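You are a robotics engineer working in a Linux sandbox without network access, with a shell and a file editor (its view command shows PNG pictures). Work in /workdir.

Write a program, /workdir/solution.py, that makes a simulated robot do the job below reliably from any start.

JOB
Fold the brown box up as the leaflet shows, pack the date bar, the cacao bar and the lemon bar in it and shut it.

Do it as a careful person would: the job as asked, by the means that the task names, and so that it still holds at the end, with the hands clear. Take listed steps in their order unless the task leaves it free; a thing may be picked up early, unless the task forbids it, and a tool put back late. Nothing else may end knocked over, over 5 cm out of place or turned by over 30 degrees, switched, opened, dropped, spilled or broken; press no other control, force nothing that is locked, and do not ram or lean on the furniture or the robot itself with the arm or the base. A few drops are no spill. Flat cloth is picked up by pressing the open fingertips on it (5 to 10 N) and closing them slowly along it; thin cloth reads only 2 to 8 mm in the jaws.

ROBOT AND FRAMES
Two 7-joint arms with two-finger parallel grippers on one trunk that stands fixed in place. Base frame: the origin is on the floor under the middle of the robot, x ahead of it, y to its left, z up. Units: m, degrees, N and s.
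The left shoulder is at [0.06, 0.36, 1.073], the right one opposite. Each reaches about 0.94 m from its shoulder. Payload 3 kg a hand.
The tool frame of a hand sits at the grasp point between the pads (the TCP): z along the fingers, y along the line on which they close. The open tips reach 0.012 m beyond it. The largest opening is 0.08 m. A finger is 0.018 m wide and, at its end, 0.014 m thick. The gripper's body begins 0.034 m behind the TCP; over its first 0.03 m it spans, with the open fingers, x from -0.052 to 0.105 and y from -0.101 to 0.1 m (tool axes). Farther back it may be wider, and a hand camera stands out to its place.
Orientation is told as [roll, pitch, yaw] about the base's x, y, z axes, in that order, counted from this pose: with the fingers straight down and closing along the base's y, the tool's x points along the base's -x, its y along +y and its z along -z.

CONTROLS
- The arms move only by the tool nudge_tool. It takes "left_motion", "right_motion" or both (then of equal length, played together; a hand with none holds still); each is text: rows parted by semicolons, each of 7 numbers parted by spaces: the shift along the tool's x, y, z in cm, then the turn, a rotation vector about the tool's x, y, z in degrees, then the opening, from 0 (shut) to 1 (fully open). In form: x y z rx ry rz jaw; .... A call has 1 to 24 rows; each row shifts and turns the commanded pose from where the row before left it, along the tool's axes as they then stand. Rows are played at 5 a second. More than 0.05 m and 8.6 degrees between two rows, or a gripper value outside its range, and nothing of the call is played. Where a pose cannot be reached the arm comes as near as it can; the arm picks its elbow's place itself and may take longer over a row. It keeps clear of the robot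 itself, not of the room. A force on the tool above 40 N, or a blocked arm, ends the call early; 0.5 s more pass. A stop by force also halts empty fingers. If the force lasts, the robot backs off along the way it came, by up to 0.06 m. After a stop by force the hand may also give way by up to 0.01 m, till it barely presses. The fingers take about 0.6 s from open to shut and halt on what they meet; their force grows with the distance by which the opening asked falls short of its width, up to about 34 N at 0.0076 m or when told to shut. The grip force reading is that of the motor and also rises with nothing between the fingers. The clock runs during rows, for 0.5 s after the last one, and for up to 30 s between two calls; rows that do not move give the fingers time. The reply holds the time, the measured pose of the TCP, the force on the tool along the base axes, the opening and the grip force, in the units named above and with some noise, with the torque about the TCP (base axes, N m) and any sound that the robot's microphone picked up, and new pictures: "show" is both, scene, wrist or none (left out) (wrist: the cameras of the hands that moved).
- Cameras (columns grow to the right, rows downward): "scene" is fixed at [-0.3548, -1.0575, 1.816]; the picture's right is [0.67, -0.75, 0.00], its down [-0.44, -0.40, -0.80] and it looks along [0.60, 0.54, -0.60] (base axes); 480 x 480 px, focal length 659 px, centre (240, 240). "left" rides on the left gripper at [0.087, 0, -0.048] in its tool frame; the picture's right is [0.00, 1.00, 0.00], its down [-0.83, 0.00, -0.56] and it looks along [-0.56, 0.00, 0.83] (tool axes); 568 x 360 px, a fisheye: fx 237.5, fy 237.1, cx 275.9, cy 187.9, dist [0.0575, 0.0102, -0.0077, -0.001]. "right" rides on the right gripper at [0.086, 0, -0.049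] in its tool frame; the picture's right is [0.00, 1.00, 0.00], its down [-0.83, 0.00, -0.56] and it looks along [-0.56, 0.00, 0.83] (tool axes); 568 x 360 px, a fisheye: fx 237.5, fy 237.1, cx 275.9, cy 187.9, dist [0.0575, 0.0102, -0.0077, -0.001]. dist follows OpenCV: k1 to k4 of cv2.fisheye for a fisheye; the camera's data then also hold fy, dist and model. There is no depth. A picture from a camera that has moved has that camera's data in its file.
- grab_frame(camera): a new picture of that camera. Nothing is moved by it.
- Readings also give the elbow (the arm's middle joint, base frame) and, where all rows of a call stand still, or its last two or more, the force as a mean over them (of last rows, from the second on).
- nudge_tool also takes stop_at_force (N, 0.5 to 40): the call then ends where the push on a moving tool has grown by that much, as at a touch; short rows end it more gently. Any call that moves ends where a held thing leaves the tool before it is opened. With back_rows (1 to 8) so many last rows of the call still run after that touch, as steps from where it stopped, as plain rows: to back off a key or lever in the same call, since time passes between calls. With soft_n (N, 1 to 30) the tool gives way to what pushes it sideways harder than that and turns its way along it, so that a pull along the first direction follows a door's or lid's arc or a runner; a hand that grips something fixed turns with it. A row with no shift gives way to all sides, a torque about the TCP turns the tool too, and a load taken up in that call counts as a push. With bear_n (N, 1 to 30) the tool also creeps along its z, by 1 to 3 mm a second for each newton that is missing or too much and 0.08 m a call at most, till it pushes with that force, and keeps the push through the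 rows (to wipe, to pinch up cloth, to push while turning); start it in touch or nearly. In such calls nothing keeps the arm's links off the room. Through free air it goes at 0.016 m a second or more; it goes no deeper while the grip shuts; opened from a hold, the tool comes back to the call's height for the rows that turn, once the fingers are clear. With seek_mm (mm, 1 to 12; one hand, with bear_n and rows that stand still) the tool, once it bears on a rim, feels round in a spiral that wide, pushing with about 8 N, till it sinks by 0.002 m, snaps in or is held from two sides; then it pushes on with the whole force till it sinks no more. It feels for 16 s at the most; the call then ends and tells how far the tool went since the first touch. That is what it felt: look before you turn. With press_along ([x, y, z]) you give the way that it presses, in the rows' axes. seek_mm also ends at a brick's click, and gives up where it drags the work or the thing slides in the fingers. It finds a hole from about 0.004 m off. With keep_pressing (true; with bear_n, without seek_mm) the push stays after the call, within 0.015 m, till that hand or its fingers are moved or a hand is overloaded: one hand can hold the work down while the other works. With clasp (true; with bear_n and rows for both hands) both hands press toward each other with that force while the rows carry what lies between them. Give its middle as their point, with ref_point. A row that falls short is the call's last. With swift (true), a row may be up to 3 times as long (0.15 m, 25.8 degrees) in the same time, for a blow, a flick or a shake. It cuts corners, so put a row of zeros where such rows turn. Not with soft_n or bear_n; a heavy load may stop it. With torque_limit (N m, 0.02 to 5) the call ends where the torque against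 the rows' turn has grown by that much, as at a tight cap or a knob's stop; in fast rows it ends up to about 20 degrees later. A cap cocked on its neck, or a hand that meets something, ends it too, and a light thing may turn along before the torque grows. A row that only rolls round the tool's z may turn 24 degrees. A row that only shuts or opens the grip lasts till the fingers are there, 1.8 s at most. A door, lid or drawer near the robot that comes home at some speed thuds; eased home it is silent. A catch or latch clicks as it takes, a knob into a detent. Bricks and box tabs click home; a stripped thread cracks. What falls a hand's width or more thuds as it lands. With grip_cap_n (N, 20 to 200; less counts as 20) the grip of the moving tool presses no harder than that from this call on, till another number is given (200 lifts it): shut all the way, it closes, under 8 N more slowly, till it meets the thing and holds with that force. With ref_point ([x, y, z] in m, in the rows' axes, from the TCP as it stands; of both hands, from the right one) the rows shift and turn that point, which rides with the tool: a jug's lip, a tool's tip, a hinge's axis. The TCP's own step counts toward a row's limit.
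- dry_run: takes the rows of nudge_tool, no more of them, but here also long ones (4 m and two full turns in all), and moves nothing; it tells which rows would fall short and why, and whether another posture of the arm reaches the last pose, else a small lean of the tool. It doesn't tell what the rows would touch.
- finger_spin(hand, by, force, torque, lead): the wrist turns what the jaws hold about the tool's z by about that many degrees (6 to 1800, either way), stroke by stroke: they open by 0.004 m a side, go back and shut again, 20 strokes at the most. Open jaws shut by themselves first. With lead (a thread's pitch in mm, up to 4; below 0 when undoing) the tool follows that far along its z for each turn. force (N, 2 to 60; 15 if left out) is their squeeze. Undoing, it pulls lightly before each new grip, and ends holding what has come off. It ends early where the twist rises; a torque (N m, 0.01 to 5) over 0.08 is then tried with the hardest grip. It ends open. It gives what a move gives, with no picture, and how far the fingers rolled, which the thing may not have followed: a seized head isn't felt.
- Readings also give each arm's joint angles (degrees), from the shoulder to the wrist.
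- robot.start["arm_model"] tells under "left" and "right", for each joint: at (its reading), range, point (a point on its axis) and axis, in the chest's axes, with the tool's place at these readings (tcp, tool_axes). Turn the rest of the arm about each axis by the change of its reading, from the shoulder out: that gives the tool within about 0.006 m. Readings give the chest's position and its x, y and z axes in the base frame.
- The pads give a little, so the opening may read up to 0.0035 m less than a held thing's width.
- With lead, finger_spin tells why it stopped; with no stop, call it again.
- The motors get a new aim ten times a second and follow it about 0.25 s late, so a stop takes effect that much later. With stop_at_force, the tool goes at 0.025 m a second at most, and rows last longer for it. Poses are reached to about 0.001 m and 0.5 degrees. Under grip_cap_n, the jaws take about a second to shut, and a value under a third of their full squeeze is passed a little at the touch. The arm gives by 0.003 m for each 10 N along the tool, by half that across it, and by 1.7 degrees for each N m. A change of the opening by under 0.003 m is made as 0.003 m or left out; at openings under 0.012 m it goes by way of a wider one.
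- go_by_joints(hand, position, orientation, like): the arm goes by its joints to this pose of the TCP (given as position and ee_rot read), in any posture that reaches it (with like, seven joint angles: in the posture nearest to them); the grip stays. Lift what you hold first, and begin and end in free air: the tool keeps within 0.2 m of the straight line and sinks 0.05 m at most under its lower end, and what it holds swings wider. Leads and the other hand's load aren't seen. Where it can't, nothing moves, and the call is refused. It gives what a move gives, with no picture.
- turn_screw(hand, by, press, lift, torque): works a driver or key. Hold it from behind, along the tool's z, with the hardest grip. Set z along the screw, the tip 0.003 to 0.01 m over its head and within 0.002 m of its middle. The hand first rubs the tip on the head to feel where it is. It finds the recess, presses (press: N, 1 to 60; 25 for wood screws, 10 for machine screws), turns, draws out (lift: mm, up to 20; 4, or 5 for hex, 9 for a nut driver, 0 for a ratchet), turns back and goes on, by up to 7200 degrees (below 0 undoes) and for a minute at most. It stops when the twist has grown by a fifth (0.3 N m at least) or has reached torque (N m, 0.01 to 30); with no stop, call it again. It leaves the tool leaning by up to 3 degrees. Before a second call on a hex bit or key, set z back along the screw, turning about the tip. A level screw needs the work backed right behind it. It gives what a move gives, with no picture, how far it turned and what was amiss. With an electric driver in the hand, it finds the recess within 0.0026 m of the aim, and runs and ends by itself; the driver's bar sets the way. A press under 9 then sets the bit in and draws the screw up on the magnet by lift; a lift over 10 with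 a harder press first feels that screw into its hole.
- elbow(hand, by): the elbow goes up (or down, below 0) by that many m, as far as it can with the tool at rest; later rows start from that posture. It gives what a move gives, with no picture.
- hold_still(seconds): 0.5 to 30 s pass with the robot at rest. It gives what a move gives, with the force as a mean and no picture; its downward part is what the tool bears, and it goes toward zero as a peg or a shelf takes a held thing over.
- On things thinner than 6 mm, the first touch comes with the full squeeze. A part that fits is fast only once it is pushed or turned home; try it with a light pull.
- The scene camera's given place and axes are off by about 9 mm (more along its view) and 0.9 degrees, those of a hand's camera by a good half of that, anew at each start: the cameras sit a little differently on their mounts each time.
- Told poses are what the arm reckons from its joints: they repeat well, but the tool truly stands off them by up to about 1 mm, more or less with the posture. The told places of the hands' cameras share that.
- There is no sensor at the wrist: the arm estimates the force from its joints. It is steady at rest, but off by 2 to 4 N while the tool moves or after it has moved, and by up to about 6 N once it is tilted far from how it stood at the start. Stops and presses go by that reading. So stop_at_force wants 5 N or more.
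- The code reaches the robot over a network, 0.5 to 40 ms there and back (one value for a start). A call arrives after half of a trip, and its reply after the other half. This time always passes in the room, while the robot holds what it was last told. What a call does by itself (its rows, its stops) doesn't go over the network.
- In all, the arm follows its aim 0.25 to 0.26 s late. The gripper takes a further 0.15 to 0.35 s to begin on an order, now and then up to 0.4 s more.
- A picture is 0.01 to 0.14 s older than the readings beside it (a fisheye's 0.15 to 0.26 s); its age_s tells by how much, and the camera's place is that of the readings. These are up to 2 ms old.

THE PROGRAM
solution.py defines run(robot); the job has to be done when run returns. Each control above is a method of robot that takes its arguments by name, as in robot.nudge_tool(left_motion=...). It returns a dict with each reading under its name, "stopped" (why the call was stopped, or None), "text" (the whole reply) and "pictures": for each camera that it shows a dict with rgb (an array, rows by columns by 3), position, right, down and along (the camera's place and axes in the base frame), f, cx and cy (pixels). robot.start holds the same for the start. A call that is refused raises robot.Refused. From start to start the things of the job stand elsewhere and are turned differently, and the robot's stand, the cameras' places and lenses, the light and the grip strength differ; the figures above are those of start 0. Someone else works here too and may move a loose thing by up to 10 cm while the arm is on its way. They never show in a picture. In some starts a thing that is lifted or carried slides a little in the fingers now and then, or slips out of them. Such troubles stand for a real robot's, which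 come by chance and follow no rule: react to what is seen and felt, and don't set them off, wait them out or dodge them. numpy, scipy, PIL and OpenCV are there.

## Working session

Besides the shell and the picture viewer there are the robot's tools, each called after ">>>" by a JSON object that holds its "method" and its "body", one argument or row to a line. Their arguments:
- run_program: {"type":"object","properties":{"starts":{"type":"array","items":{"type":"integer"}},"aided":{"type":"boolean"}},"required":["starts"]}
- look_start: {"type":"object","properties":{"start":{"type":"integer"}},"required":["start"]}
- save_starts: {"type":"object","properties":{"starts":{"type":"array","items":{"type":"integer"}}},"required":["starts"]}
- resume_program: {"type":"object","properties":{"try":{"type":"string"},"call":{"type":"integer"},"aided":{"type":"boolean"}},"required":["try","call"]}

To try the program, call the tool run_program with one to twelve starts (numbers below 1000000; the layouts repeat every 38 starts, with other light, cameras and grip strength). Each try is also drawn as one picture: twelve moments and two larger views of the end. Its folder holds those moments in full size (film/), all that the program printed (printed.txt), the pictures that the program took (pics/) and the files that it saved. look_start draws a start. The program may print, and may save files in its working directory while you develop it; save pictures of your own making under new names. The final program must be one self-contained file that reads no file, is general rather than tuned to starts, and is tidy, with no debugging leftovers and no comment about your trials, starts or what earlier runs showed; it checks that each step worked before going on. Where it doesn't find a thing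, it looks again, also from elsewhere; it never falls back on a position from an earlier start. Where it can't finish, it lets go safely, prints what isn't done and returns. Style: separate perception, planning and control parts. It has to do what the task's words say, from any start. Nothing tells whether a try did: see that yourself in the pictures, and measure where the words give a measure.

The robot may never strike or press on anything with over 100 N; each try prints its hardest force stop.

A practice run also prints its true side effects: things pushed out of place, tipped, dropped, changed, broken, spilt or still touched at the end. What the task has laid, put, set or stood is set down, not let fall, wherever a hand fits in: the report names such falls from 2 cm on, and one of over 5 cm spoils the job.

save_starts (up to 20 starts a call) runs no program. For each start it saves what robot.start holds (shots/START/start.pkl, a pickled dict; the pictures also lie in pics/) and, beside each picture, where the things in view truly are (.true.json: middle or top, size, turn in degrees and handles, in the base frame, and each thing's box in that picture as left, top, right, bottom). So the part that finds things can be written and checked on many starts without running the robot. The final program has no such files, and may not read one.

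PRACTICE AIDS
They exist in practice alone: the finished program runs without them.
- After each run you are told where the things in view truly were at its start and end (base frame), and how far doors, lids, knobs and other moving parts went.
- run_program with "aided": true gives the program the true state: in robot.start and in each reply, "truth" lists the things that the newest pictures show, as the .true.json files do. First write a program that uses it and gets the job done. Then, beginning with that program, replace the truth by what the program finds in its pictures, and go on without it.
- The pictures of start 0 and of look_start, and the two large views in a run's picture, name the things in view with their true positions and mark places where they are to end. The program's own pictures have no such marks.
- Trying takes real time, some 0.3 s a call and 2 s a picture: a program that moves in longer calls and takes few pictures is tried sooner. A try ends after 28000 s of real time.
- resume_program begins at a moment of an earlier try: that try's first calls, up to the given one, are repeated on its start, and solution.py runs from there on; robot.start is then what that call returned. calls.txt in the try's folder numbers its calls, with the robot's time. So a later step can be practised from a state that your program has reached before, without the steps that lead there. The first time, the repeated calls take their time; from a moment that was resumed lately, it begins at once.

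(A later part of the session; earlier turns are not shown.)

>>> {"method": "run_program", "body": {
  "starts": [39,51,75,46,49,71,73,70,56,69,72,65],
  "aided": true
}}

```text
start 39: the program ran to its end; ended at 789 s after 401 calls; force stops 0; side effects: none; picture: runs/031_start39/film.png
truly, at the start (base frame, m): brown box middle [0.642, -0.163, 0.741], turned 176.0 degrees; date bar middle [0.613, 0.154, 0.749], turned 143.0 degrees; brown box inside top [0.642, -0.164, 0.743], turned 176.0 degrees; cacao bar middle [0.695, 0.129, 0.749], turned 174.0 degrees; lemon bar middle [0.808, 0.141, 0.749], turned -93.0 degrees; brown box right side middle [0.539, -0.156, 0.741], turned to 0.0 degrees (shut 90.0, open 0.0); pothos cutting middle [0.669, 0.285, 0.824], turned -20.0 degrees; brown box right back ear middle [0.533, -0.248, 0.741], turned to 0.0 degrees (shut 90.0, open 0.0); brown box right front ear middle [0.546, -0.061, 0.741], turned to -0.0 degrees (shut 90.0, open 0.0); brown box back wall middle [0.636, -0.256, 0.741], turned to -0.0 degrees (shut 90.0, open 0.0); brown box front wall middle [0.648, -0.07, 0.741], turned to -0.0 degrees (shut 90.0, open 0.0); pothos cutting middle [0.723, 0.285, 0.824], turned 20.0 degrees; brown box wall top middle [0.65, -0.045, 0.741], turned to -0.0 degrees (shut 90.0, open 0.0); brown box inner wall middle [0.652, -0.02, 0.741], turned to 0.0 degrees (shut 90.0, open 0.0); brown box right lid wing middle [0.537, -0.34, 0.741], turned to 0.0 degrees (shut 90.0, open 0.0); brown box left side middle [0.745, -0.17, 0.741], turned to 0.0 degrees (shut 90.0, open 0.0)
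truly, at the end (base frame, m): brown box middle [0.605, -0.146, 0.741], turned 163.0 degrees; brown box inside top [0.604, -0.148, 0.743], turned 163.0 degrees; lemon bar middle [0.605, -0.144, 0.752], turned 162.0 degrees; pothos cutting middle [0.669, 0.285, 0.824], turned -20.0 degrees; pothos cutting middle [0.723, 0.285, 0.824], turned 20.0 degrees; glass tube middle [0.669, 0.375, 0.813], turned -90.0 degrees; cutting holder middle [0.75, 0.285, 0.777], turned -90.0 degrees; pothos cutting middle [0.777, 0.285, 0.824], turned -5.0 degrees; glass tube middle [0.723, 0.375, 0.813], turned -90.0 degrees; brown box wall top middle [0.625, -0.081, 0.785], turned to 87.3 degrees (shut 90.0, open 0.0); brown box front wall middle [0.626, -0.077, 0.763], turned to 89.3 degrees (shut 90.0, open 0.0); brown box inner wall middle [0.624, -0.084, 0.764], turned to 91.7 degrees (shut 90.0, open 0.0); brown box right side middle [0.527, -0.122, 0.763], turned to 89.8 degrees (shut 90.0, open 0.0); brown box right lid wing middle [0.53, -0.127, 0.766], turned to 88.3 degrees (shut 90.0, open 0.0); glass tube middle [0.777, 0.375, 0.813], turned -90.0 degrees; pothos cutting middle [0.831, 0.285, 0.824], turned 10.0 degrees
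truly, parts that move: brown box right side turns from 90 (shut) to 0 (open) degrees: 0 at the start, 0 to 135.4 on the way, 89.8 at the end; brown box right back ear turns from 90 (shut) to 0 (open) degrees: 0 at the start, -2 to 172.1 on the way, 89.4 at the end; brown box right front ear turns from 90 (shut) to 0 (open) degrees: -0 at the start, -2 to 172 on the way, 89.5 at the end; brown box back wall turns from 90 (shut) to 0 (open) degrees: -0 at the start, -1.2 to 90.6 on the way, 87.6 at the end; brown box front wall turns from 90 (shut) to 0 (open) degrees: -0 at the start, -0 to 91.8 on the way, 89.3 at the end; brown box wall top turns from 90 (shut) to 0 (open) degrees: -0 at the start, -0 to 98.1 on the way, 87.3 at the end; brown box inner wall turns from 90 (shut) to 0 (open) degrees: 0 at the start, 0 to 109.2 on the way, 91.7 at the end; brown box right lid wing turns from 90 (shut) to 0 (open) degrees: 0 at the start, 0 to 172 on the way, 88.3 at the end

start 51: the program ran to its end; ended at 537 s after 279 calls; force stops 2, the hardest at 40 N; side effects: none; picture: runs/031_start51/film.png
truly, at the start (base frame, m): brown box middle [0.722, -0.226, 0.741], turned 167.0 degrees; date bar middle [0.597, -0.035, 0.749], turned 76.0 degrees; brown box inside top [0.722, -0.228, 0.743], turned 167.0 degrees; cacao bar middle [0.87, 0.085, 0.749], turned -105.0 degrees; lemon bar middle [0.717, 0.002, 0.749], turned -170.0 degrees; pothos cutting middle [0.669, 0.185, 0.824], turned -20.0 degrees; pothos cutting middle [0.723, 0.185, 0.824], turned 20.0 degrees; glass tube middle [0.669, 0.275, 0.813], turned -90.0 degrees; pothos cutting middle [0.777, 0.185, 0.824], turned -5.0 degrees; brown box right lid wing middle [0.589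, -0.383, 0.741], turned to 0.0 degrees (shut 90.0, open 0.0); brown box right back ear middle [0.601, -0.292, 0.741], turned to 0.0 degrees (shut 90.0, open 0.0); glass tube middle [0.723, 0.275, 0.813], turned -90.0 degrees; cutting holder middle [0.75, 0.185, 0.777], turned -90.0 degrees; brown box lid middle [0.68, -0.402, 0.741], turned to 0.0 degrees (shut 90.0, open 0.0); brown box lid flap middle [0.661, -0.483, 0.741], turned to 0.0 degrees (shut 90.0, open 0.0); pothos cutting middle [0.831, 0.185, 0.824], turned 10.0 degrees
truly, at the end (base frame, m): brown box middle [0.626, -0.243, 0.742], turned 163.0 degrees; date bar middle [0.597, -0.035, 0.749], turned 76.0 degrees; brown box inside top [0.626, -0.245, 0.743], turned 163.0 degrees; cacao bar middle [0.87, 0.085, 0.749], turned -105.0 degrees; lemon bar middle [0.717, 0.002, 0.749], turned -170.0 degrees; brown box left back ear middle [0.67, -0.327, 0.77], turned to 92.0 degrees (shut 90.0, open 0.0); brown box left side middle [0.712, -0.269, 0.762], turned to 68.7 degrees (shut 90.0, open 0.0); brown box inner wall middle [0.653, -0.156, 0.803], turned to 1.4 degrees (shut 90.0, open 0.0); pothos cutting middle [0.669, 0.185, 0.824], turned -20.0 degrees; brown box left front ear middle [0.708, -0.196, 0.771], turned to 88.8 degrees (shut 90.0, open 0.0); brown box right back ear middle [0.543, -0.288, 0.77], turned to 91.3 degrees (shut 90.0, open 0.0); brown box back wall middle [0.599, -0.332, 0.742], turned to -0.0 degrees (shut 90.0, open 0.0); brown box wall top middle [0.655, -0.15, 0.779], turned to 49.3 degrees (shut 90.0, open 0.0); brown box front wall middle [0.651, -0.162, 0.759], turned to 52.7 degrees (shut 90.0, open 0.0); brown box right side middle [0.541, -0.217, 0.762], turned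 to 68.7 degrees (shut 90.0, open 0.0); brown box right front ear middle [0.585, -0.159, 0.771], turned to 89.1 degrees (shut 90.0, open 0.0)
truly, parts that move: brown box right lid wing turns from 90 (shut) to 0 (open) degrees: 0 at the start, 0 to 0.3 on the way, 0.2 at the end; brown box right back ear turns from 90 (shut) to 0 (open) degrees: 0 at the start, -4 to 172.1 on the way, 91.3 at the end; brown box lid turns from 90 (shut) to 0 (open) degrees: 0 at the start, -0.2 to 0.1 on the way, -0 at the end; brown box lid flap turns from 90 (shut) to 0 (open) degrees: 0 at the start, 0 to 0 on the way, 0 at the end; brown box right side turns from 90 (shut) to 0 (open) degrees: 0 at the start, 0 to 136.7 on the way, 68.7 at the end; brown box back wall turns from 90 (shut) to 0 (open) degrees: -0 at the start, -0.9 to 0.4 on the way, -0 at the end; brown box front wall turns from 90 (shut) to 0 (open) degrees: -0 at the start, -0 to 92.4 on the way, 52.7 at the end; brown box right front ear turns from 90 (shut) to 0 (open) degrees: -0 at the start, -4 to 172 on the way, 89.1 at the end
TROUBLE 5 the card does not stay folded

start 75: the program ran to its end; ended at 745 s after 379 calls; force stops 0; side effects: none; picture: runs/031_start75/film.png
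truly, at the start (base frame, m): brown box middle [0.693, -0.139, 0.741], turned -147.0 degrees; date bar middle [0.611, 0.066, 0.749], turned -129.0 degrees; brown box inside top [0.694, -0.14, 0.743], turned -147.0 degrees; cacao bar middle [0.712, 0.155, 0.749], turned -22.0 degrees; lemon bar middle [0.867, 0.188, 0.749], turned -70.0 degrees; pothos cutting middle [0.669, 0.285, 0.824], turned -20.0 degrees; brown box right side middle [0.606, -0.195, 0.741], turned to 0.0 degrees (shut 90.0, open 0.0); brown box right back ear middle [0.657, -0.272, 0.741], turned to 0.0 degrees (shut 90.0, open 0.0); brown box right front ear middle [0.555, -0.115, 0.741], turned to -0.0 degrees (shut 90.0, open 0.0); pothos cutting middle [0.723, 0.285, 0.824], turned 20.0 degrees; brown box right lid wing middle [0.715, -0.344, 0.741], turned to 0.0 degrees (shut 90.0, open 0.0); glass tube middle [0.669, 0.375, 0.813], turned -90.0 degrees; brown box back wall middle [0.744, -0.217, 0.741], turned to -0.0 degrees (shut 90.0, open 0.0); brown box front wall middle [0.642, -0.06, 0.741], turned to -0.0 degrees (shut 90.0, open 0.0); brown box lid middle [0.792, -0.291, 0.741], turned to 0.0 degrees (shut 90.0, open 0.0); brown box wall top middle [0.629, -0.039, 0.741], turned to -0.0 degrees (shut 90.0, open 0.0)
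truly, at the end (base frame, m): brown box middle [0.606, -0.144, 0.741], turned 163.0 degrees; date bar middle [0.556, -0.127, 0.752], turned 162.0 degrees; brown box inside top [0.606, -0.145, 0.743], turned 163.0 degrees; cacao bar middle [0.655, -0.158, 0.752], turned -17.0 degrees; lemon bar middle [0.606, -0.143, 0.752], turned -17.0 degrees; pothos cutting middle [0.669, 0.285, 0.824], turned -20.0 degrees; pothos cutting middle [0.723, 0.285, 0.824], turned 20.0 degrees; glass tube middle [0.669, 0.375, 0.813], turned -90.0 degrees; cutting holder middle [0.75, 0.285, 0.777], turned -90.0 degrees; pothos cutting middle [0.777, 0.285, 0.824], turned -5.0 degrees; glass tube middle [0.723, 0.375, 0.813], turned -90.0 degrees; brown box wall top middle [0.626, -0.078, 0.785], turned to 87.4 degrees (shut 90.0, open 0.0); brown box front wall middle [0.627, -0.075, 0.763], turned to 89.3 degrees (shut 90.0, open 0.0); brown box inner wall middle [0.625, -0.082, 0.764], turned to 91.6 degrees (shut 90.0, open 0.0); brown box lid flap middle [0.624, -0.086, 0.761], turned to 84.4 degrees (shut 90.0, open 0.0); brown box right side middle [0.528, -0.12, 0.763], turned to 89.7 degrees (shut 90.0, open 0.0)
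truly, parts that move: brown box right side turns from 90 (shut) to 0 (open) degrees: 0 at the start, 0 to 133.9 on the way, 89.7 at the end; brown box right back ear turns from 90 (shut) to 0 (open) degrees: 0 at the start, -0.2 to 172 on the way, 89.4 at the end; brown box right front ear turns from 90 (shut) to 0 (open) degrees: -0 at the start, -0.1 to 172 on the way, 89.5 at the end; brown box right lid wing turns from 90 (shut) to 0 (open) degrees: 0 at the start, 0 to 172 on the way, 88.3 at the end; brown box back wall turns from 90 (shut) to 0 (open) degrees: -0 at the start, -1.1 to 90.7 on the way, 87.5 at the end; brown box front wall turns from 90 (shut) to 0 (open) degrees: -0 at the start, -0.1 to 92.5 on the way, 89.3 at the end; brown box lid turns from 90 (shut) to 0 (open) degrees: 0 at the start, -1.3 to 95.2 on the way, 95.2 at the end; brown box wall top turns from 90 (shut) to 0 (open) degrees: -0 at the start, -0 to 97.6 on the way, 87.4 at the end

start 46: the program ran to its end; ended at 518 s after 272 calls; force stops 1, the hardest at 46 N; side effects: none; picture: runs/031_start46/film.png
truly, at the start (base frame, m): brown box middle [0.713, -0.129, 0.741], turned -162.0 degrees; date bar middle [0.659, 0.159, 0.749], turned -159.0 degrees; brown box inside top [0.714, -0.13, 0.743], turned -162.0 degrees; cacao bar middle [0.788, 0.049, 0.749], turned -103.0 degrees; lemon bar middle [0.912, 0.134, 0.749], turned 139.0 degrees; pothos cutting middle [0.669, 0.285, 0.824], turned -20.0 degrees; brown box right side middle [0.615, -0.161, 0.741], turned to 0.0 degrees (shut 90.0, open 0.0); brown box right front ear middle [0.585, -0.071, 0.741], turned to -0.0 degrees (shut 90.0, open 0.0); pothos cutting middle [0.723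, 0.285, 0.824], turned 20.0 degrees; brown box right back ear middle [0.645, -0.249, 0.741], turned to 0.0 degrees (shut 90.0, open 0.0); glass tube middle [0.669, 0.375, 0.813], turned -90.0 degrees; pothos cutting middle [0.777, 0.285, 0.824], turned -5.0 degrees; brown box front wall middle [0.684, -0.04, 0.741], turned to -0.0 degrees (shut 90.0, open 0.0); cutting holder middle [0.75, 0.285, 0.777], turned -90.0 degrees; glass tube middle [0.723, 0.375, 0.813], turned -90.0 degrees; brown box wall top middle [0.676, -0.017, 0.741], turned to -0.0 degrees (shut 90.0, open 0.0)
truly, at the end (base frame, m): brown box middle [0.62, -0.223, 0.741], turned 164.0 degrees; date bar middle [0.659, 0.159, 0.749], turned -159.0 degrees; brown box inside top [0.619, -0.224, 0.743], turned 164.0 degrees; cacao bar middle [0.788, 0.049, 0.749], turned -103.0 degrees; lemon bar middle [0.912, 0.134, 0.749], turned 139.0 degrees; brown box left back ear middle [0.665, -0.307, 0.77], turned to 90.4 degrees (shut 90.0, open 0.0); brown box left side middle [0.705, -0.248, 0.762], turned to 69.0 degrees (shut 90.0, open 0.0); brown box inner wall middle [0.646, -0.134, 0.803], turned to 1.5 degrees (shut 90.0, open 0.0); brown box left front ear middle [0.7, -0.177, 0.771], turned to 93.7 degrees (shut 90.0, open 0.0); brown box wall top middle [0.647, -0.129, 0.779], turned to 47.2 degrees (shut 90.0, open 0.0); pothos cutting middle [0.669, 0.285, 0.824], turned -20.0 degrees; brown box right back ear middle [0.537, -0.268, 0.771], turned to 93.0 degrees (shut 90.0, open 0.0); brown box back wall middle [0.594, -0.312, 0.742], turned to 0.0 degrees (shut 90.0, open 0.0); brown box front wall middle [0.643, -0.141, 0.759], turned to 52.6 degrees (shut 90.0, open 0.0); brown box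 right front ear middle [0.576, -0.141, 0.772], turned to 94.7 degrees (shut 90.0, open 0.0); brown box right side middle [0.534, -0.198, 0.762], turned to 67.7 degrees (shut 90.0, open 0.0)
truly, parts that move: brown box right side turns from 90 (shut) to 0 (open) degrees: 0 at the start, 0 to 135.2 on the way, 67.7 at the end; brown box right front ear turns from 90 (shut) to 0 (open) degrees: -0 at the start, -1.4 to 172 on the way, 94.7 at the end; brown box right back ear turns from 90 (shut) to 0 (open) degrees: 0 at the start, -1.4 to 172 on the way, 93 at the end; brown box front wall turns from 90 (shut) to 0 (open) degrees: -0 at the start, -0 to 92 on the way, 52.6 at the end; brown box wall top turns from 90 (shut) to 0 (open) degrees: -0 at the start, -0 to 82.4 on the way, 47.2 at the end; brown box inner wall turns from 90 (shut) to 0 (open) degrees: 0 at the start, 0 to 10.1 on the way, 1.5 at the end; brown box back wall turns from 90 (shut) to 0 (open) degrees: -0 at the start, -1.2 to 0.4 on the way, 0 at the end; brown box left side turns from 90 (shut) to 0 (open) degrees: 0 at the start, 0 to 137.1 on the way, 69 at the end
TROUBLE 5 the card does not stay folded

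start 49: the program ran to its end; ended at 529 s after 269 calls; force stops 1, the hardest at 45 N; side effects: none; picture: runs/031_start49/film.png
truly, at the start (base frame, m): brown box middle [0.741, -0.163, 0.741], turned 19.0 degrees; date bar middle [0.849, 0.137, 0.749], turned -32.0 degrees; brown box inside top [0.74, -0.162, 0.743], turned 19.0 degrees; cacao bar middle [0.628, 0.21, 0.749], turned -114.0 degrees; lemon bar middle [0.851, 0.26, 0.749], turned -100.0 degrees; pothos cutting middle [0.669, 0.385, 0.824], turned -20.0 degrees; brown box left side middle [0.643, -0.198, 0.741], turned to 0.0 degrees (shut 90.0, open 0.0); brown box left front ear middle [0.675, -0.287, 0.741], turned to -0.0 degrees (shut 90.0, open 0.0); pothos cutting middle [0.723, 0.385, 0.824], turned 20.0 degrees; brown box left back ear middle [0.613, -0.11, 0.741], turned to 0.0 degrees (shut 90.0, open 0.0); glass tube middle [0.669, 0.475, 0.813], turned -90.0 degrees; brown box front wall middle [0.772, -0.251, 0.741], turned to -0.0 degrees (shut 90.0, open 0.0); brown box wall top middle [0.78, -0.275, 0.741], turned to -0.0 degrees (shut 90.0, open 0.0); pothos cutting middle [0.777, 0.385, 0.824], turned -5.0 degrees; brown box inner wall middle [0.788, -0.298, 0.741], turned to 0.0 degrees (shut 90.0, open 0.0); glass tube middle [0.723, 0.475, 0.813], turned -90.0 degrees
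truly, at the end (base frame, m): brown box middle [0.622, -0.221, 0.741], turned 164.0 degrees; date bar middle [0.849, 0.137, 0.749], turned -32.0 degrees; brown box inside top [0.622, -0.222, 0.743], turned 164.0 degrees; cacao bar middle [0.628, 0.21, 0.749], turned -114.0 degrees; lemon bar middle [0.851, 0.26, 0.749], turned -100.0 degrees; brown box left back ear middle [0.669, -0.304, 0.771], turned to 91.9 degrees (shut 90.0, open 0.0); brown box left side middle [0.709, -0.246, 0.761], turned to 65.5 degrees (shut 90.0, open 0.0); brown box inner wall middle [0.648, -0.132, 0.803], turned to 1.5 degrees (shut 90.0, open 0.0); brown box left front ear middle [0.704, -0.175, 0.772], turned to 92.9 degrees (shut 90.0, open 0.0); brown box right back ear middle [0.539, -0.266, 0.77], turned to 92.3 degrees (shut 90.0, open 0.0); brown box wall top middle [0.649, -0.127, 0.779], turned to 47.5 degrees (shut 90.0, open 0.0); brown box back wall middle [0.596, -0.31, 0.742], turned to 0.0 degrees (shut 90.0, open 0.0); brown box front wall middle [0.646, -0.139, 0.759], turned to 52.6 degrees (shut 90.0, open 0.0); brown box right front ear middle [0.58, -0.138, 0.771], turned to 92.4 degrees (shut 90.0, open 0.0); brown box right side middle [0.536, -0.195, 0.762], turned to 68.7 degrees (shut 90.0, open 0.0); brown box left lid wing middle [0.66, -0.423, 0.742], turned to 0.2 degrees (shut 90.0, open 0.0)
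truly, parts that move: brown box left side turns from 90 (shut) to 0 (open) degrees: 0 at the start, 0 to 131.9 on the way, 65.5 at the end; brown box left front ear turns from 90 (shut) to 0 (open) degrees: -0 at the start, -0 to 172.1 on the way, 92.9 at the end; brown box left back ear turns from 90 (shut) to 0 (open) degrees: 0 at the start, 0 to 172 on the way, 91.9 at the end; brown box front wall turns from 90 (shut) to 0 (open) degrees: -0 at the start, -0.2 to 91.9 on the way, 52.6 at the end; brown box wall top turns from 90 (shut) to 0 (open) degrees: -0 at the start, -0 to 83 on the way, 47.5 at the end; brown box inner wall turns from 90 (shut) to 0 (open) degrees: 0 at the start, 0 to 10.5 on the way, 1.5 at the end; brown box lid flap turns from 90 (shut) to 0 (open) degrees: 0 at the start, 0 to 0 on the way, 0 at the end; brown box left lid wing turns from 90 (shut) to 0 (open) degrees: 0 at the start, 0 to 0.2 on the way, 0.2 at the end
TROUBLE 5 the card does not stay folded

start 71: the program ran to its end; ended at 523 s after 272 calls; force stops 1, the hardest at 40 N; side effects: none; picture: runs/031_start71/film.png
truly, at the start (base frame, m): brown box middle [0.702, -0.223, 0.741], turned 175.0 degrees; date bar middle [0.893, 0.084, 0.749], turned -59.0 degrees; brown box inside top [0.701, -0.224, 0.743], turned 175.0 degrees; cacao bar middle [0.681, 0.068, 0.749], turned -83.0 degrees; lemon bar middle [0.698, -0.02, 0.749], turned -68.0 degrees; pothos cutting middle [0.669, 0.185, 0.824], turned -20.0 degrees; pothos cutting middle [0.723, 0.185, 0.824], turned 20.0 degrees; glass tube middle [0.669, 0.275, 0.813], turned -90.0 degrees; glass tube middle [0.723, 0.275, 0.813], turned -90.0 degrees; pothos cutting middle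 [0.777, 0.185, 0.824], turned -5.0 degrees; glass tube middle [0.777, 0.275, 0.813], turned -90.0 degrees; cutting holder middle [0.75, 0.185, 0.777], turned -90.0 degrees; pothos cutting middle [0.831, 0.185, 0.824], turned 10.0 degrees; brown box right back ear middle [0.591, -0.306, 0.741], turned to 0.0 degrees (shut 90.0, open 0.0); brown box right lid wing middle [0.593, -0.398, 0.741], turned to 0.0 degrees (shut 90.0, open 0.0); tube holder middle [0.75, 0.275, 0.755], turned -90.0 degrees
truly, at the end (base frame, m): brown box middle [0.629, -0.226, 0.742], turned 164.0 degrees; date bar middle [0.893, 0.084, 0.749], turned -59.0 degrees; brown box inside top [0.628, -0.227, 0.743], turned 164.0 degrees; cacao bar middle [0.681, 0.068, 0.749], turned -83.0 degrees; lemon bar middle [0.698, -0.02, 0.749], turned -68.0 degrees; brown box left back ear middle [0.674, -0.309, 0.77], turned to 90.6 degrees (shut 90.0, open 0.0); brown box left side middle [0.715, -0.25, 0.762], turned to 69.0 degrees (shut 90.0, open 0.0); pothos cutting middle [0.669, 0.185, 0.824], turned -20.0 degrees; brown box inner wall middle [0.651, -0.146, 0.8], turned to 14.9 degrees (shut 90.0, open 0.0); brown box right back ear middle [0.546, -0.272, 0.77], turned to 92.3 degrees (shut 90.0, open 0.0); brown box back wall middle [0.604, -0.315, 0.742], turned to -0.0 degrees (shut 90.0, open 0.0); brown box left front ear middle [0.709, -0.176, 0.771], turned to 87.9 degrees (shut 90.0, open 0.0); brown box wall top middle [0.654, -0.134, 0.78], turned to 55.3 degrees (shut 90.0, open 0.0); brown box left lid wing middle [0.669, -0.428, 0.742], turned to 0.2 degrees (shut 90.0, open 0.0); brown box lid middle [0.58, -0.4, 0.741], turned to 0.0 degrees (shut 90.0, open 0.0); pothos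 cutting middle [0.723, 0.185, 0.824], turned 20.0 degrees
truly, parts that move: brown box right back ear turns from 90 (shut) to 0 (open) degrees: 0 at the start, -2.8 to 172 on the way, 92.3 at the end; brown box right lid wing turns from 90 (shut) to 0 (open) degrees: 0 at the start, 0 to 0.2 on the way, 0.2 at the end; brown box right side turns from 90 (shut) to 0 (open) degrees: 0 at the start, 0 to 136 on the way, 68.2 at the end; brown box back wall turns from 90 (shut) to 0 (open) degrees: -0 at the start, -1 to 2.8 on the way, -0 at the end; brown box lid turns from 90 (shut) to 0 (open) degrees: 0 at the start, -0.2 to 0.1 on the way, 0 at the end; brown box front wall turns from 90 (shut) to 0 (open) degrees: -0 at the start, -0 to 94.8 on the way, 54.5 at the end; brown box right front ear turns from 90 (shut) to 0 (open) degrees: -0 at the start, -2.8 to 172 on the way, 87.9 at the end; brown box left side turns from 90 (shut) to 0 (open) degrees: 0 at the start, 0 to 137.2 on the way, 69 at the end
TROUBLE 5 the card does not stay folded

start 73: the program ran to its end; ended at 521 s after 271 calls; force stops 1, the hardest at 40 N; side effects: none; picture: runs/031_start73/film.png
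truly, at the start (base frame, m): brown box middle [0.691, -0.288, 0.741], turned 160.0 degrees; date bar middle [0.612, -0.012, 0.749], turned 148.0 degrees; brown box inside top [0.69, -0.289, 0.743], turned 160.0 degrees; cacao bar middle [0.763, 0.019, 0.749], turned 116.0 degrees; lemon bar middle [0.871, 0.051, 0.749], turned -175.0 degrees; pothos cutting middle [0.669, 0.185, 0.824], turned -20.0 degrees; pothos cutting middle [0.723, 0.185, 0.824], turned 20.0 degrees; pothos cutting middle [0.777, 0.185, 0.824], turned -5.0 degrees; glass tube middle [0.669, 0.275, 0.813], turned -90.0 degrees; cutting holder middle [0.75, 0.185, 0.777], turned -90.0 degrees; glass tube middle [0.723, 0.275, 0.813], turned -90.0 degrees; pothos cutting middle [0.831, 0.185, 0.824], turned 10.0 degrees; glass tube middle [0.777, 0.275, 0.813], turned -90.0 degrees; tube holder middle [0.75, 0.275, 0.755], turned -90.0 degrees; glass tube middle [0.831, 0.275, 0.813], turned -90.0 degrees; brown box right side middle [0.593, -0.253, 0.741], turned to 0.0 degrees (shut 90.0, open 0.0)
truly, at the end (base frame, m): brown box middle [0.629, -0.244, 0.741], turned 162.0 degrees; date bar middle [0.612, -0.012, 0.749], turned 148.0 degrees; brown box inside top [0.629, -0.245, 0.743], turned 162.0 degrees; cacao bar middle [0.79, 0.087, 0.749], turned 116.0 degrees; lemon bar middle [0.871, 0.051, 0.749], turned -175.0 degrees; brown box left back ear middle [0.671, -0.329, 0.77], turned to 90.6 degrees (shut 90.0, open 0.0); brown box left side middle [0.714, -0.272, 0.762], turned to 69.0 degrees (shut 90.0, open 0.0); brown box inner wall middle [0.656, -0.163, 0.801], turned to 13.3 degrees (shut 90.0, open 0.0); pothos cutting middle [0.669, 0.185, 0.824], turned -20.0 degrees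; brown box left front ear middle [0.711, -0.198, 0.771], turned to 88.7 degrees (shut 90.0, open 0.0); brown box right back ear middle [0.545, -0.287, 0.77], turned to 92.1 degrees (shut 90.0, open 0.0); brown box back wall middle [0.6, -0.332, 0.741], turned to 0.0 degrees (shut 90.0, open 0.0); brown box wall top middle [0.659, -0.152, 0.779], turned to 54.7 degrees (shut 90.0, open 0.0); brown box front wall middle [0.656, -0.163, 0.759], turned to 52.9 degrees (shut 90.0, open 0.0); brown box right side middle [0.544, -0.216, 0.762], turned to 68.8 degrees (shut 90.0, open 0.0); brown box left lid wing middle [0.66, -0.448, 0.742], turned to 0.1 degrees (shut 90.0, open 0.0)
truly, parts that move: brown box right side turns from 90 (shut) to 0 (open) degrees: 0 at the start, 0 to 136.6 on the way, 68.8 at the end; brown box right back ear turns from 90 (shut) to 0 (open) degrees: 0 at the start, -3.8 to 172 on the way, 92.1 at the end; brown box back wall turns from 90 (shut) to 0 (open) degrees: -0 at the start, -1.2 to 0.4 on the way, 0 at the end; brown box front wall turns from 90 (shut) to 0 (open) degrees: -0 at the start, -0 to 91.9 on the way, 52.9 at the end; brown box left side turns from 90 (shut) to 0 (open) degrees: 0 at the start, 0 to 137.3 on the way, 69 at the end; brown box left back ear turns from 90 (shut) to 0 (open) degrees: 0 at the start, -4.8 to 172 on the way, 90.6 at the end; brown box wall top turns from 90 (shut) to 0 (open) degrees: -0 at the start, -0 to 98.2 on the way, 54.7 at the end; brown box right front ear turns from 90 (shut) to 0 (open) degrees: -0 at the start, -3.8 to 172 on the way, 88.1 at the end
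TROUBLE 5 the card does not stay folded

start 70: the program ran to its end; ended at 526 s after 271 calls; force stops 1, the hardest at 41 N; side effects: none; picture: runs/031_start70/film.png
truly, at the start (base frame, m): brown box middle [0.697, -0.259, 0.741], turned -19.0 degrees; date bar middle [0.61, 0.131, 0.749], turned 32.0 degrees; brown box inside top [0.698, -0.258, 0.743], turned -19.0 degrees; cacao bar middle [0.865, 0.111, 0.749], turned 104.0 degrees; lemon bar middle [0.722, 0.112, 0.749], turned -8.0 degrees; pothos cutting middle [0.669, 0.235, 0.824], turned -20.0 degrees; glass tube middle [0.669, 0.325, 0.813], turned -90.0 degrees; pothos cutting middle [0.723, 0.235, 0.824], turned 20.0 degrees; brown box left side middle [0.6, -0.226, 0.741], turned to 0.0 degrees (shut 90.0, open 0.0); brown box left back ear middle [0.63, -0.138, 0.741], turned to 0.0 degrees (shut 90.0, open 0.0); glass tube middle [0.723, 0.325, 0.813], turned -90.0 degrees; brown box left front ear middle [0.569, -0.316, 0.741], turned to -0.0 degrees (shut 90.0, open 0.0); pothos cutting middle [0.777, 0.235, 0.824], turned -5.0 degrees; cutting holder middle [0.75, 0.235, 0.777], turned -90.0 degrees; brown box left lid wing middle [0.669, -0.055, 0.741], turned to 0.0 degrees (shut 90.0, open 0.0); glass tube middle [0.777, 0.325, 0.813], turned -90.0 degrees
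truly, at the end (base frame, m): brown box middle [0.62, -0.226, 0.741], turned 163.0 degrees; date bar middle [0.61, 0.131, 0.749], turned 32.0 degrees; brown box inside top [0.619, -0.228, 0.743], turned 163.0 degrees; cacao bar middle [0.865, 0.111, 0.749], turned 104.0 degrees; lemon bar middle [0.722, 0.112, 0.749], turned -8.0 degrees; brown box left back ear middle [0.664, -0.309, 0.77], turned to 92.1 degrees (shut 90.0, open 0.0); brown box left side middle [0.705, -0.251, 0.762], turned to 68.8 degrees (shut 90.0, open 0.0); brown box inner wall middle [0.646, -0.137, 0.803], turned to 1.5 degrees (shut 90.0, open 0.0); brown box left front ear middle [0.7, -0.18, 0.771], turned to 92.9 degrees (shut 90.0, open 0.0); pothos cutting middle [0.669, 0.235, 0.824], turned -20.0 degrees; brown box wall top middle [0.647, -0.133, 0.779], turned to 46.7 degrees (shut 90.0, open 0.0); brown box right back ear middle [0.537, -0.272, 0.77], turned to 92.0 degrees (shut 90.0, open 0.0); brown box back wall middle [0.593, -0.315, 0.742], turned to 0.0 degrees (shut 90.0, open 0.0); brown box front wall middle [0.644, -0.145, 0.759], turned to 52.6 degrees (shut 90.0, open 0.0); brown box right front ear middle [0.577, -0.143, 0.771], turned to 91.9 degrees (shut 90.0, open 0.0); brown box right side middle [0.534, -0.201, 0.762], turned to 68.8 degrees (shut 90.0, open 0.0)
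truly, parts that move: brown box left side turns from 90 (shut) to 0 (open) degrees: 0 at the start, 0 to 136.7 on the way, 68.8 at the end; brown box left back ear turns from 90 (shut) to 0 (open) degrees: 0 at the start, -3.9 to 172 on the way, 92.1 at the end; brown box left front ear turns from 90 (shut) to 0 (open) degrees: -0 at the start, -3.9 to 172 on the way, 92.9 at the end; brown box left lid wing turns from 90 (shut) to 0 (open) degrees: 0 at the start, 0 to 0.3 on the way, 0.3 at the end; brown box back wall turns from 90 (shut) to 0 (open) degrees: -0 at the start, -1.2 to 0.2 on the way, 0 at the end; brown box lid turns from 90 (shut) to 0 (open) degrees: 0 at the start, -0.4 to 0.1 on the way, -0 at the end; brown box right back ear turns from 90 (shut) to 0 (open) degrees: 0 at the start, -3.9 to 172 on the way, 92 at the end; brown box right side turns from 90 (shut) to 0 (open) degrees: 0 at the start, 0 to 136.9 on the way, 68.8 at the end
TROUBLE 5 the card does not stay folded

start 56: the program ran to its end; ended at 888 s after 450 calls; force stops 1, the hardest at 40 N; side effects: none; picture: runs/031_start56/film.png
truly, at the start (base frame, m): brown box middle [0.71, -0.234, 0.741], turned -179.0 degrees; date bar middle [0.574, 0.028, 0.749], turned -10.0 degrees; brown box inside top [0.71, -0.236, 0.743], turned -179.0 degrees; cacao bar middle [0.681, 0.022, 0.749], turned -45.0 degrees; lemon bar middle [0.831, 0.007, 0.749], turned -70.0 degrees; pothos cutting middle [0.669, 0.185, 0.824], turned -20.0 degrees; pothos cutting middle [0.723, 0.185, 0.824], turned 20.0 degrees; glass tube middle [0.669, 0.275, 0.813], turned -90.0 degrees; pothos cutting middle [0.777, 0.185, 0.824], turned -5.0 degrees; glass tube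 middle [0.723, 0.275, 0.813], turned -90.0 degrees; glass tube middle [0.777, 0.275, 0.813], turned -90.0 degrees; cutting holder middle [0.75, 0.185, 0.777], turned -90.0 degrees; pothos cutting middle [0.831, 0.185, 0.824], turned 10.0 degrees; glass tube middle [0.831, 0.275, 0.813], turned -90.0 degrees; tube holder middle [0.75, 0.275, 0.755], turned -90.0 degrees; brown box right side middle [0.607, -0.236, 0.741], turned to 0.0 degrees (shut 90.0, open 0.0)
truly, at the end (base frame, m): brown box middle [0.607, -0.144, 0.741], turned 163.0 degrees; date bar middle [0.557, -0.127, 0.752], turned -19.0 degrees; brown box inside top [0.606, -0.146, 0.743], turned 163.0 degrees; cacao bar middle [0.656, -0.16, 0.752], turned -17.0 degrees; lemon bar middle [0.607, -0.144, 0.752], turned -17.0 degrees; pothos cutting middle [0.669, 0.185, 0.824], turned -20.0 degrees; glass tube middle [0.669, 0.275, 0.813], turned -90.0 degrees; pothos cutting middle [0.723, 0.185, 0.824], turned 20.0 degrees; glass tube middle [0.723, 0.275, 0.813], turned -90.0 degrees; cutting holder middle [0.75, 0.185, 0.777], turned -90.0 degrees; pothos cutting middle [0.777, 0.185, 0.824], turned -5.0 degrees; glass tube middle [0.777, 0.275, 0.813], turned -90.0 degrees; tube holder middle [0.75, 0.275, 0.755], turned -90.0 degrees; brown box wall top middle [0.627, -0.078, 0.785], turned to 86.5 degrees (shut 90.0, open 0.0); brown box front wall middle [0.628, -0.075, 0.763], turned to 89.3 degrees (shut 90.0, open 0.0); brown box inner wall middle [0.625, -0.082, 0.764], turned to 92.5 degrees (shut 90.0, open 0.0)
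truly, parts that move: brown box right side turns from 90 (shut) to 0 (open) degrees: 0 at the start, 0 to 134.6 on the way, 89.5 at the end; brown box right back ear turns from 90 (shut) to 0 (open) degrees: 0 at the start, -0.9 to 172 on the way, 89.4 at the end; brown box right front ear turns from 90 (shut) to 0 (open) degrees: -0 at the start, -0.8 to 172 on the way, 89.5 at the end; brown box back wall turns from 90 (shut) to 0 (open) degrees: -0 at the start, -1.4 to 90.7 on the way, 88.6 at the end; brown box front wall turns from 90 (shut) to 0 (open) degrees: -0 at the start, -0 to 93.9 on the way, 89.3 at the end; brown box wall top turns from 90 (shut) to 0 (open) degrees: -0 at the start, -0 to 98.2 on the way, 86.5 at the end; brown box left side turns from 90 (shut) to 0 (open) degrees: 0 at the start, 0 to 136.6 on the way, 89.6 at the end; brown box left back ear turns from 90 (shut) to 0 (open) degrees: 0 at the start, -3.5 to 172 on the way, 90.7 at the end

start 69: the program ran to its end; ended at 824 s after 429 calls; force stops 1, the hardest at 40 N; side effects: none; picture: runs/031_start69/film.png
truly, at the start (base frame, m): brown box middle [0.677, -0.19, 0.741], turned 162.0 degrees; date bar middle [0.619, 0.025, 0.749], turned -17.0 degrees; brown box inside top [0.677, -0.191, 0.743], turned 162.0 degrees; cacao bar middle [0.805, 0.088, 0.749], turned 78.0 degrees; lemon bar middle [0.806, -0.006, 0.749], turned -41.0 degrees; brown box back wall middle [0.649, -0.278, 0.741], turned to -0.0 degrees (shut 90.0, open 0.0); brown box right back ear middle [0.551, -0.246, 0.741], turned to 0.0 degrees (shut 90.0, open 0.0); brown box lid middle [0.622, -0.362, 0.741], turned to -0.0 degrees (shut 90.0, open 0.0); brown box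 right lid wing middle [0.532, -0.336, 0.741], turned to 0.0 degrees (shut 90.0, open 0.0); pothos cutting middle [0.669, 0.185, 0.824], turned -20.0 degrees; brown box right side middle [0.579, -0.158, 0.741], turned to 0.0 degrees (shut 90.0, open 0.0); brown box left back ear middle [0.747, -0.309, 0.741], turned to 0.0 degrees (shut 90.0, open 0.0); glass tube middle [0.669, 0.275, 0.813], turned -90.0 degrees; brown box left lid wing middle [0.709, -0.393, 0.741], turned to 0.0 degrees (shut 90.0, open 0.0); brown box lid flap middle [0.596, -0.442, 0.741], turned to 0.0 degrees (shut 90.0, open 0.0); pothos cutting middle [0.723, 0.185, 0.824], turned 20.0 degrees
truly, at the end (base frame, m): brown box middle [0.605, -0.143, 0.741], turned 163.0 degrees; date bar middle [0.557, -0.124, 0.752], turned -22.0 degrees; brown box inside top [0.604, -0.144, 0.743], turned 163.0 degrees; cacao bar middle [0.655, -0.161, 0.752], turned -18.0 degrees; lemon bar middle [0.606, -0.142, 0.752], turned -17.0 degrees; pothos cutting middle [0.669, 0.185, 0.824], turned -20.0 degrees; pothos cutting middle [0.723, 0.185, 0.824], turned 20.0 degrees; cutting holder middle [0.75, 0.185, 0.777], turned -90.0 degrees; pothos cutting middle [0.777, 0.185, 0.824], turned -5.0 degrees; brown box wall top middle [0.624, -0.077, 0.785], turned to 86.1 degrees (shut 90.0, open 0.0); brown box front wall middle [0.625, -0.074, 0.763], turned to 89.3 degrees (shut 90.0, open 0.0); brown box inner wall middle [0.623, -0.081, 0.764], turned to 92.9 degrees (shut 90.0, open 0.0); brown box lid flap middle [0.622, -0.085, 0.764], turned to 85.3 degrees (shut 90.0, open 0.0); brown box right side middle [0.526, -0.119, 0.763], turned to 89.7 degrees (shut 90.0, open 0.0); pothos cutting middle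 [0.831, 0.185, 0.824], turned 10.0 degrees; brown box right lid wing middle [0.529, -0.125, 0.766], turned to 88.4 degrees (shut 90.0, open 0.0)
truly, parts that move: brown box back wall turns from 90 (shut) to 0 (open) degrees: -0 at the start, -1.3 to 90.7 on the way, 87.3 at the end; brown box right back ear turns from 90 (shut) to 0 (open) degrees: 0 at the start, -4.1 to 172 on the way, 90.6 at the end; brown box lid turns from 90 (shut) to 0 (open) degrees: -0 at the start, -1.2 to 94.2 on the way, 94.2 at the end; brown box right lid wing turns from 90 (shut) to 0 (open) degrees: 0 at the start, 0 to 172 on the way, 88.4 at the end; brown box right side turns from 90 (shut) to 0 (open) degrees: 0 at the start, 0 to 136.8 on the way, 89.7 at the end; brown box left back ear turns from 90 (shut) to 0 (open) degrees: 0 at the start, -5.1 to 172 on the way, 90.6 at the end; brown box left lid wing turns from 90 (shut) to 0 (open) degrees: 0 at the start, 0 to 172 on the way, 88.5 at the end; brown box lid flap turns from 90 (shut) to 0 (open) degrees: 0 at the start, 0 to 122.2 on the way, 85.3 at the end

start 72: the program ran to its end; ended at 580 s after 299 calls; force stops 1, the hardest at 43 N; side effects: none; picture: runs/031_start72/film.png
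truly, at the start (base frame, m): brown box middle [0.72, -0.237, 0.741], turned -175.0 degrees; date bar middle [0.608, -0.034, 0.749], turned 72.0 degrees; brown box inside top [0.72, -0.238, 0.743], turned -175.0 degrees; cacao bar middle [0.778, 0.115, 0.749], turned -82.0 degrees; lemon bar middle [0.763, -0.042, 0.749], turned 83.0 degrees; pothos cutting middle [0.669, 0.185, 0.824], turned -20.0 degrees; pothos cutting middle [0.723, 0.185, 0.824], turned 20.0 degrees; glass tube middle [0.669, 0.275, 0.813], turned -90.0 degrees; glass tube middle [0.723, 0.275, 0.813], turned -90.0 degrees; pothos cutting middle [0.777, 0.185, 0.824], turned -5.0 degrees; brown box right side middle [0.617, -0.245, 0.741], turned to 0.0 degrees (shut 90.0, open 0.0); brown box right back ear middle [0.625, -0.338, 0.741], turned to 0.0 degrees (shut 90.0, open 0.0); cutting holder middle [0.75, 0.185, 0.777], turned -90.0 degrees; glass tube middle [0.777, 0.275, 0.813], turned -90.0 degrees; brown box right front ear middle [0.609, -0.15, 0.741], turned to -0.0 degrees (shut 90.0, open 0.0); brown box right lid wing middle [0.643, -0.428, 0.741], turned to 0.0 degrees (shut 90.0, open 0.0)
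truly, at the end (base frame, m): brown box middle [0.622, -0.249, 0.742], turned 165.0 degrees; date bar middle [0.608, -0.034, 0.749], turned 72.0 degrees; brown box inside top [0.621, -0.251, 0.743], turned 165.0 degrees; cacao bar middle [0.778, 0.115, 0.749], turned -82.0 degrees; lemon bar middle [0.763, -0.042, 0.749], turned 83.0 degrees; brown box left back ear middle [0.668, -0.332, 0.77], turned to 91.3 degrees (shut 90.0, open 0.0); brown box left side middle [0.708, -0.273, 0.762], turned to 68.4 degrees (shut 90.0, open 0.0); brown box left front ear middle [0.701, -0.201, 0.771], turned to 90.7 degrees (shut 90.0, open 0.0); pothos cutting middle [0.669, 0.185, 0.824], turned -20.0 degrees; brown box right back ear middle [0.539, -0.297, 0.771], turned to 90.6 degrees (shut 90.0, open 0.0); brown box back wall middle [0.597, -0.339, 0.742], turned to -0.0 degrees (shut 90.0, open 0.0); brown box inner wall middle [0.649, -0.149, 0.778], turned to 51.3 degrees (shut 90.0, open 0.0); brown box right front ear middle [0.578, -0.163, 0.772], turned to 83.0 degrees (shut 90.0, open 0.0); brown box right side middle [0.535, -0.226, 0.762], turned to 67.3 degrees (shut 90.0, open 0.0); brown box front wall middle [0.646, -0.16, 0.747], turned to 15.8 degrees (shut 90.0, open 0.0); pothos cutting middle [0.723, 0.185, 0.824], turned 20.0 degrees
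truly, parts that move: brown box right side turns from 90 (shut) to 0 (open) degrees: 0 at the start, 0 to 134.8 on the way, 67.3 at the end; brown box right back ear turns from 90 (shut) to 0 (open) degrees: 0 at the start, -1 to 172 on the way, 90.6 at the end; brown box right front ear turns from 90 (shut) to 0 (open) degrees: -0 at the start, -1 to 172 on the way, 83 at the end; brown box right lid wing turns from 90 (shut) to 0 (open) degrees: 0 at the start, 0 to 0.3 on the way, 0.2 at the end; brown box back wall turns from 90 (shut) to 0 (open) degrees: -0 at the start, -1.7 to 3.7 on the way, -0 at the end; brown box front wall turns from 90 (shut) to 0 (open) degrees: -0 at the start, -0 to 92.8 on the way, 15.8 at the end; brown box wall top turns from 90 (shut) to 0 (open) degrees: -0 at the start, -0 to 98.2 on the way, 55.1 at the end; brown box left side turns from 90 (shut) to 0 (open) degrees: 0 at the start, 0 to 136.9 on the way, 68.4 at the end
TROUBLE 5 the card does not stay folded

start 65: the program ran to its end; ended at 757 s after 397 calls; force stops 1, the hardest at 40 N; side effects: none; picture: runs/031_start65/film.png
truly, at the start (base frame, m): brown box middle [0.698, -0.285, 0.741], turned 18.0 degrees; date bar middle [0.611, 0.204, 0.749], turned -64.0 degrees; brown box inside top [0.697, -0.283, 0.743], turned 18.0 degrees; cacao bar middle [0.803, 0.082, 0.749], turned 20.0 degrees; lemon bar middle [0.675, 0.11, 0.749], turned 110.0 degrees; pothos cutting middle [0.669, 0.285, 0.824], turned -20.0 degrees; pothos cutting middle [0.723, 0.285, 0.824], turned 20.0 degrees; brown box left back ear middle [0.571, -0.229, 0.741], turned to 0.0 degrees (shut 90.0, open 0.0); brown box left lid wing middle [0.551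, -0.14, 0.741], turned to 0.0 degrees (shut 90.0, open 0.0); pothos cutting middle [0.777, 0.285, 0.824], turned -5.0 degrees; glass tube middle [0.669, 0.375, 0.813], turned -90.0 degrees; brown box left side middle [0.6, -0.317, 0.741], turned to 0.0 degrees (shut 90.0, open 0.0); cutting holder middle [0.75, 0.285, 0.777], turned -90.0 degrees; glass tube middle [0.723, 0.375, 0.813], turned -90.0 degrees; brown box back wall middle [0.668, -0.196, 0.741], turned to -0.0 degrees (shut 90.0, open 0.0); pothos cutting middle [0.831, 0.285, 0.824], turned 10.0 degrees
truly, at the end (base frame, m): brown box middle [0.606, -0.144, 0.741], turned 163.0 degrees; date bar middle [0.558, -0.125, 0.752], turned 160.0 degrees; brown box inside top [0.605, -0.145, 0.743], turned 163.0 degrees; cacao bar middle [0.659, -0.159, 0.752], turned -17.0 degrees; lemon bar middle [0.61, -0.14, 0.752], turned 163.0 degrees; pothos cutting middle [0.669, 0.285, 0.824], turned -20.0 degrees; pothos cutting middle [0.723, 0.285, 0.824], turned 20.0 degrees; glass tube middle [0.669, 0.375, 0.813], turned -90.0 degrees; cutting holder middle [0.75, 0.285, 0.777], turned -90.0 degrees; pothos cutting middle [0.777, 0.285, 0.824], turned -5.0 degrees; glass tube middle [0.723, 0.375, 0.813], turned -90.0 degrees; brown box wall top middle [0.626, -0.078, 0.785], turned to 87.3 degrees (shut 90.0, open 0.0); brown box front wall middle [0.627, -0.075, 0.763], turned to 89.3 degrees (shut 90.0, open 0.0); brown box inner wall middle [0.625, -0.082, 0.764], turned to 91.8 degrees (shut 90.0, open 0.0); brown box lid flap middle [0.623, -0.086, 0.762], turned to 85.1 degrees (shut 90.0, open 0.0); brown box right side middle [0.528, -0.12, 0.763], turned to 89.8 degrees (shut 90.0, open 0.0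)
truly, parts that move: brown box left back ear turns from 90 (shut) to 0 (open) degrees: 0 at the start, -1 to 172 on the way, 90.3 at the end; brown box left lid wing turns from 90 (shut) to 0 (open) degrees: 0 at the start, 0 to 172 on the way, 88.3 at the end; brown box left side turns from 90 (shut) to 0 (open) degrees: 0 at the start, 0 to 134.7 on the way, 89.5 at the end; brown box back wall turns from 90 (shut) to 0 (open) degrees: -0 at the start, -1.5 to 90.6 on the way, 87.8 at the end; brown box lid flap turns from 90 (shut) to 0 (open) degrees: 0 at the start, 0 to 122.2 on the way, 85.1 at the end; brown box lid turns from 90 (shut) to 0 (open) degrees: 0 at the start, -1.9 to 94.6 on the way, 94.6 at the end; brown box right back ear turns from 90 (shut) to 0 (open) degrees: 0 at the start, -5 to 172.1 on the way, 89.4 at the end; brown box right lid wing turns from 90 (shut) to 0 (open) degrees: 0 at the start, 0 to 172 on the way, 88.4 at the end
```

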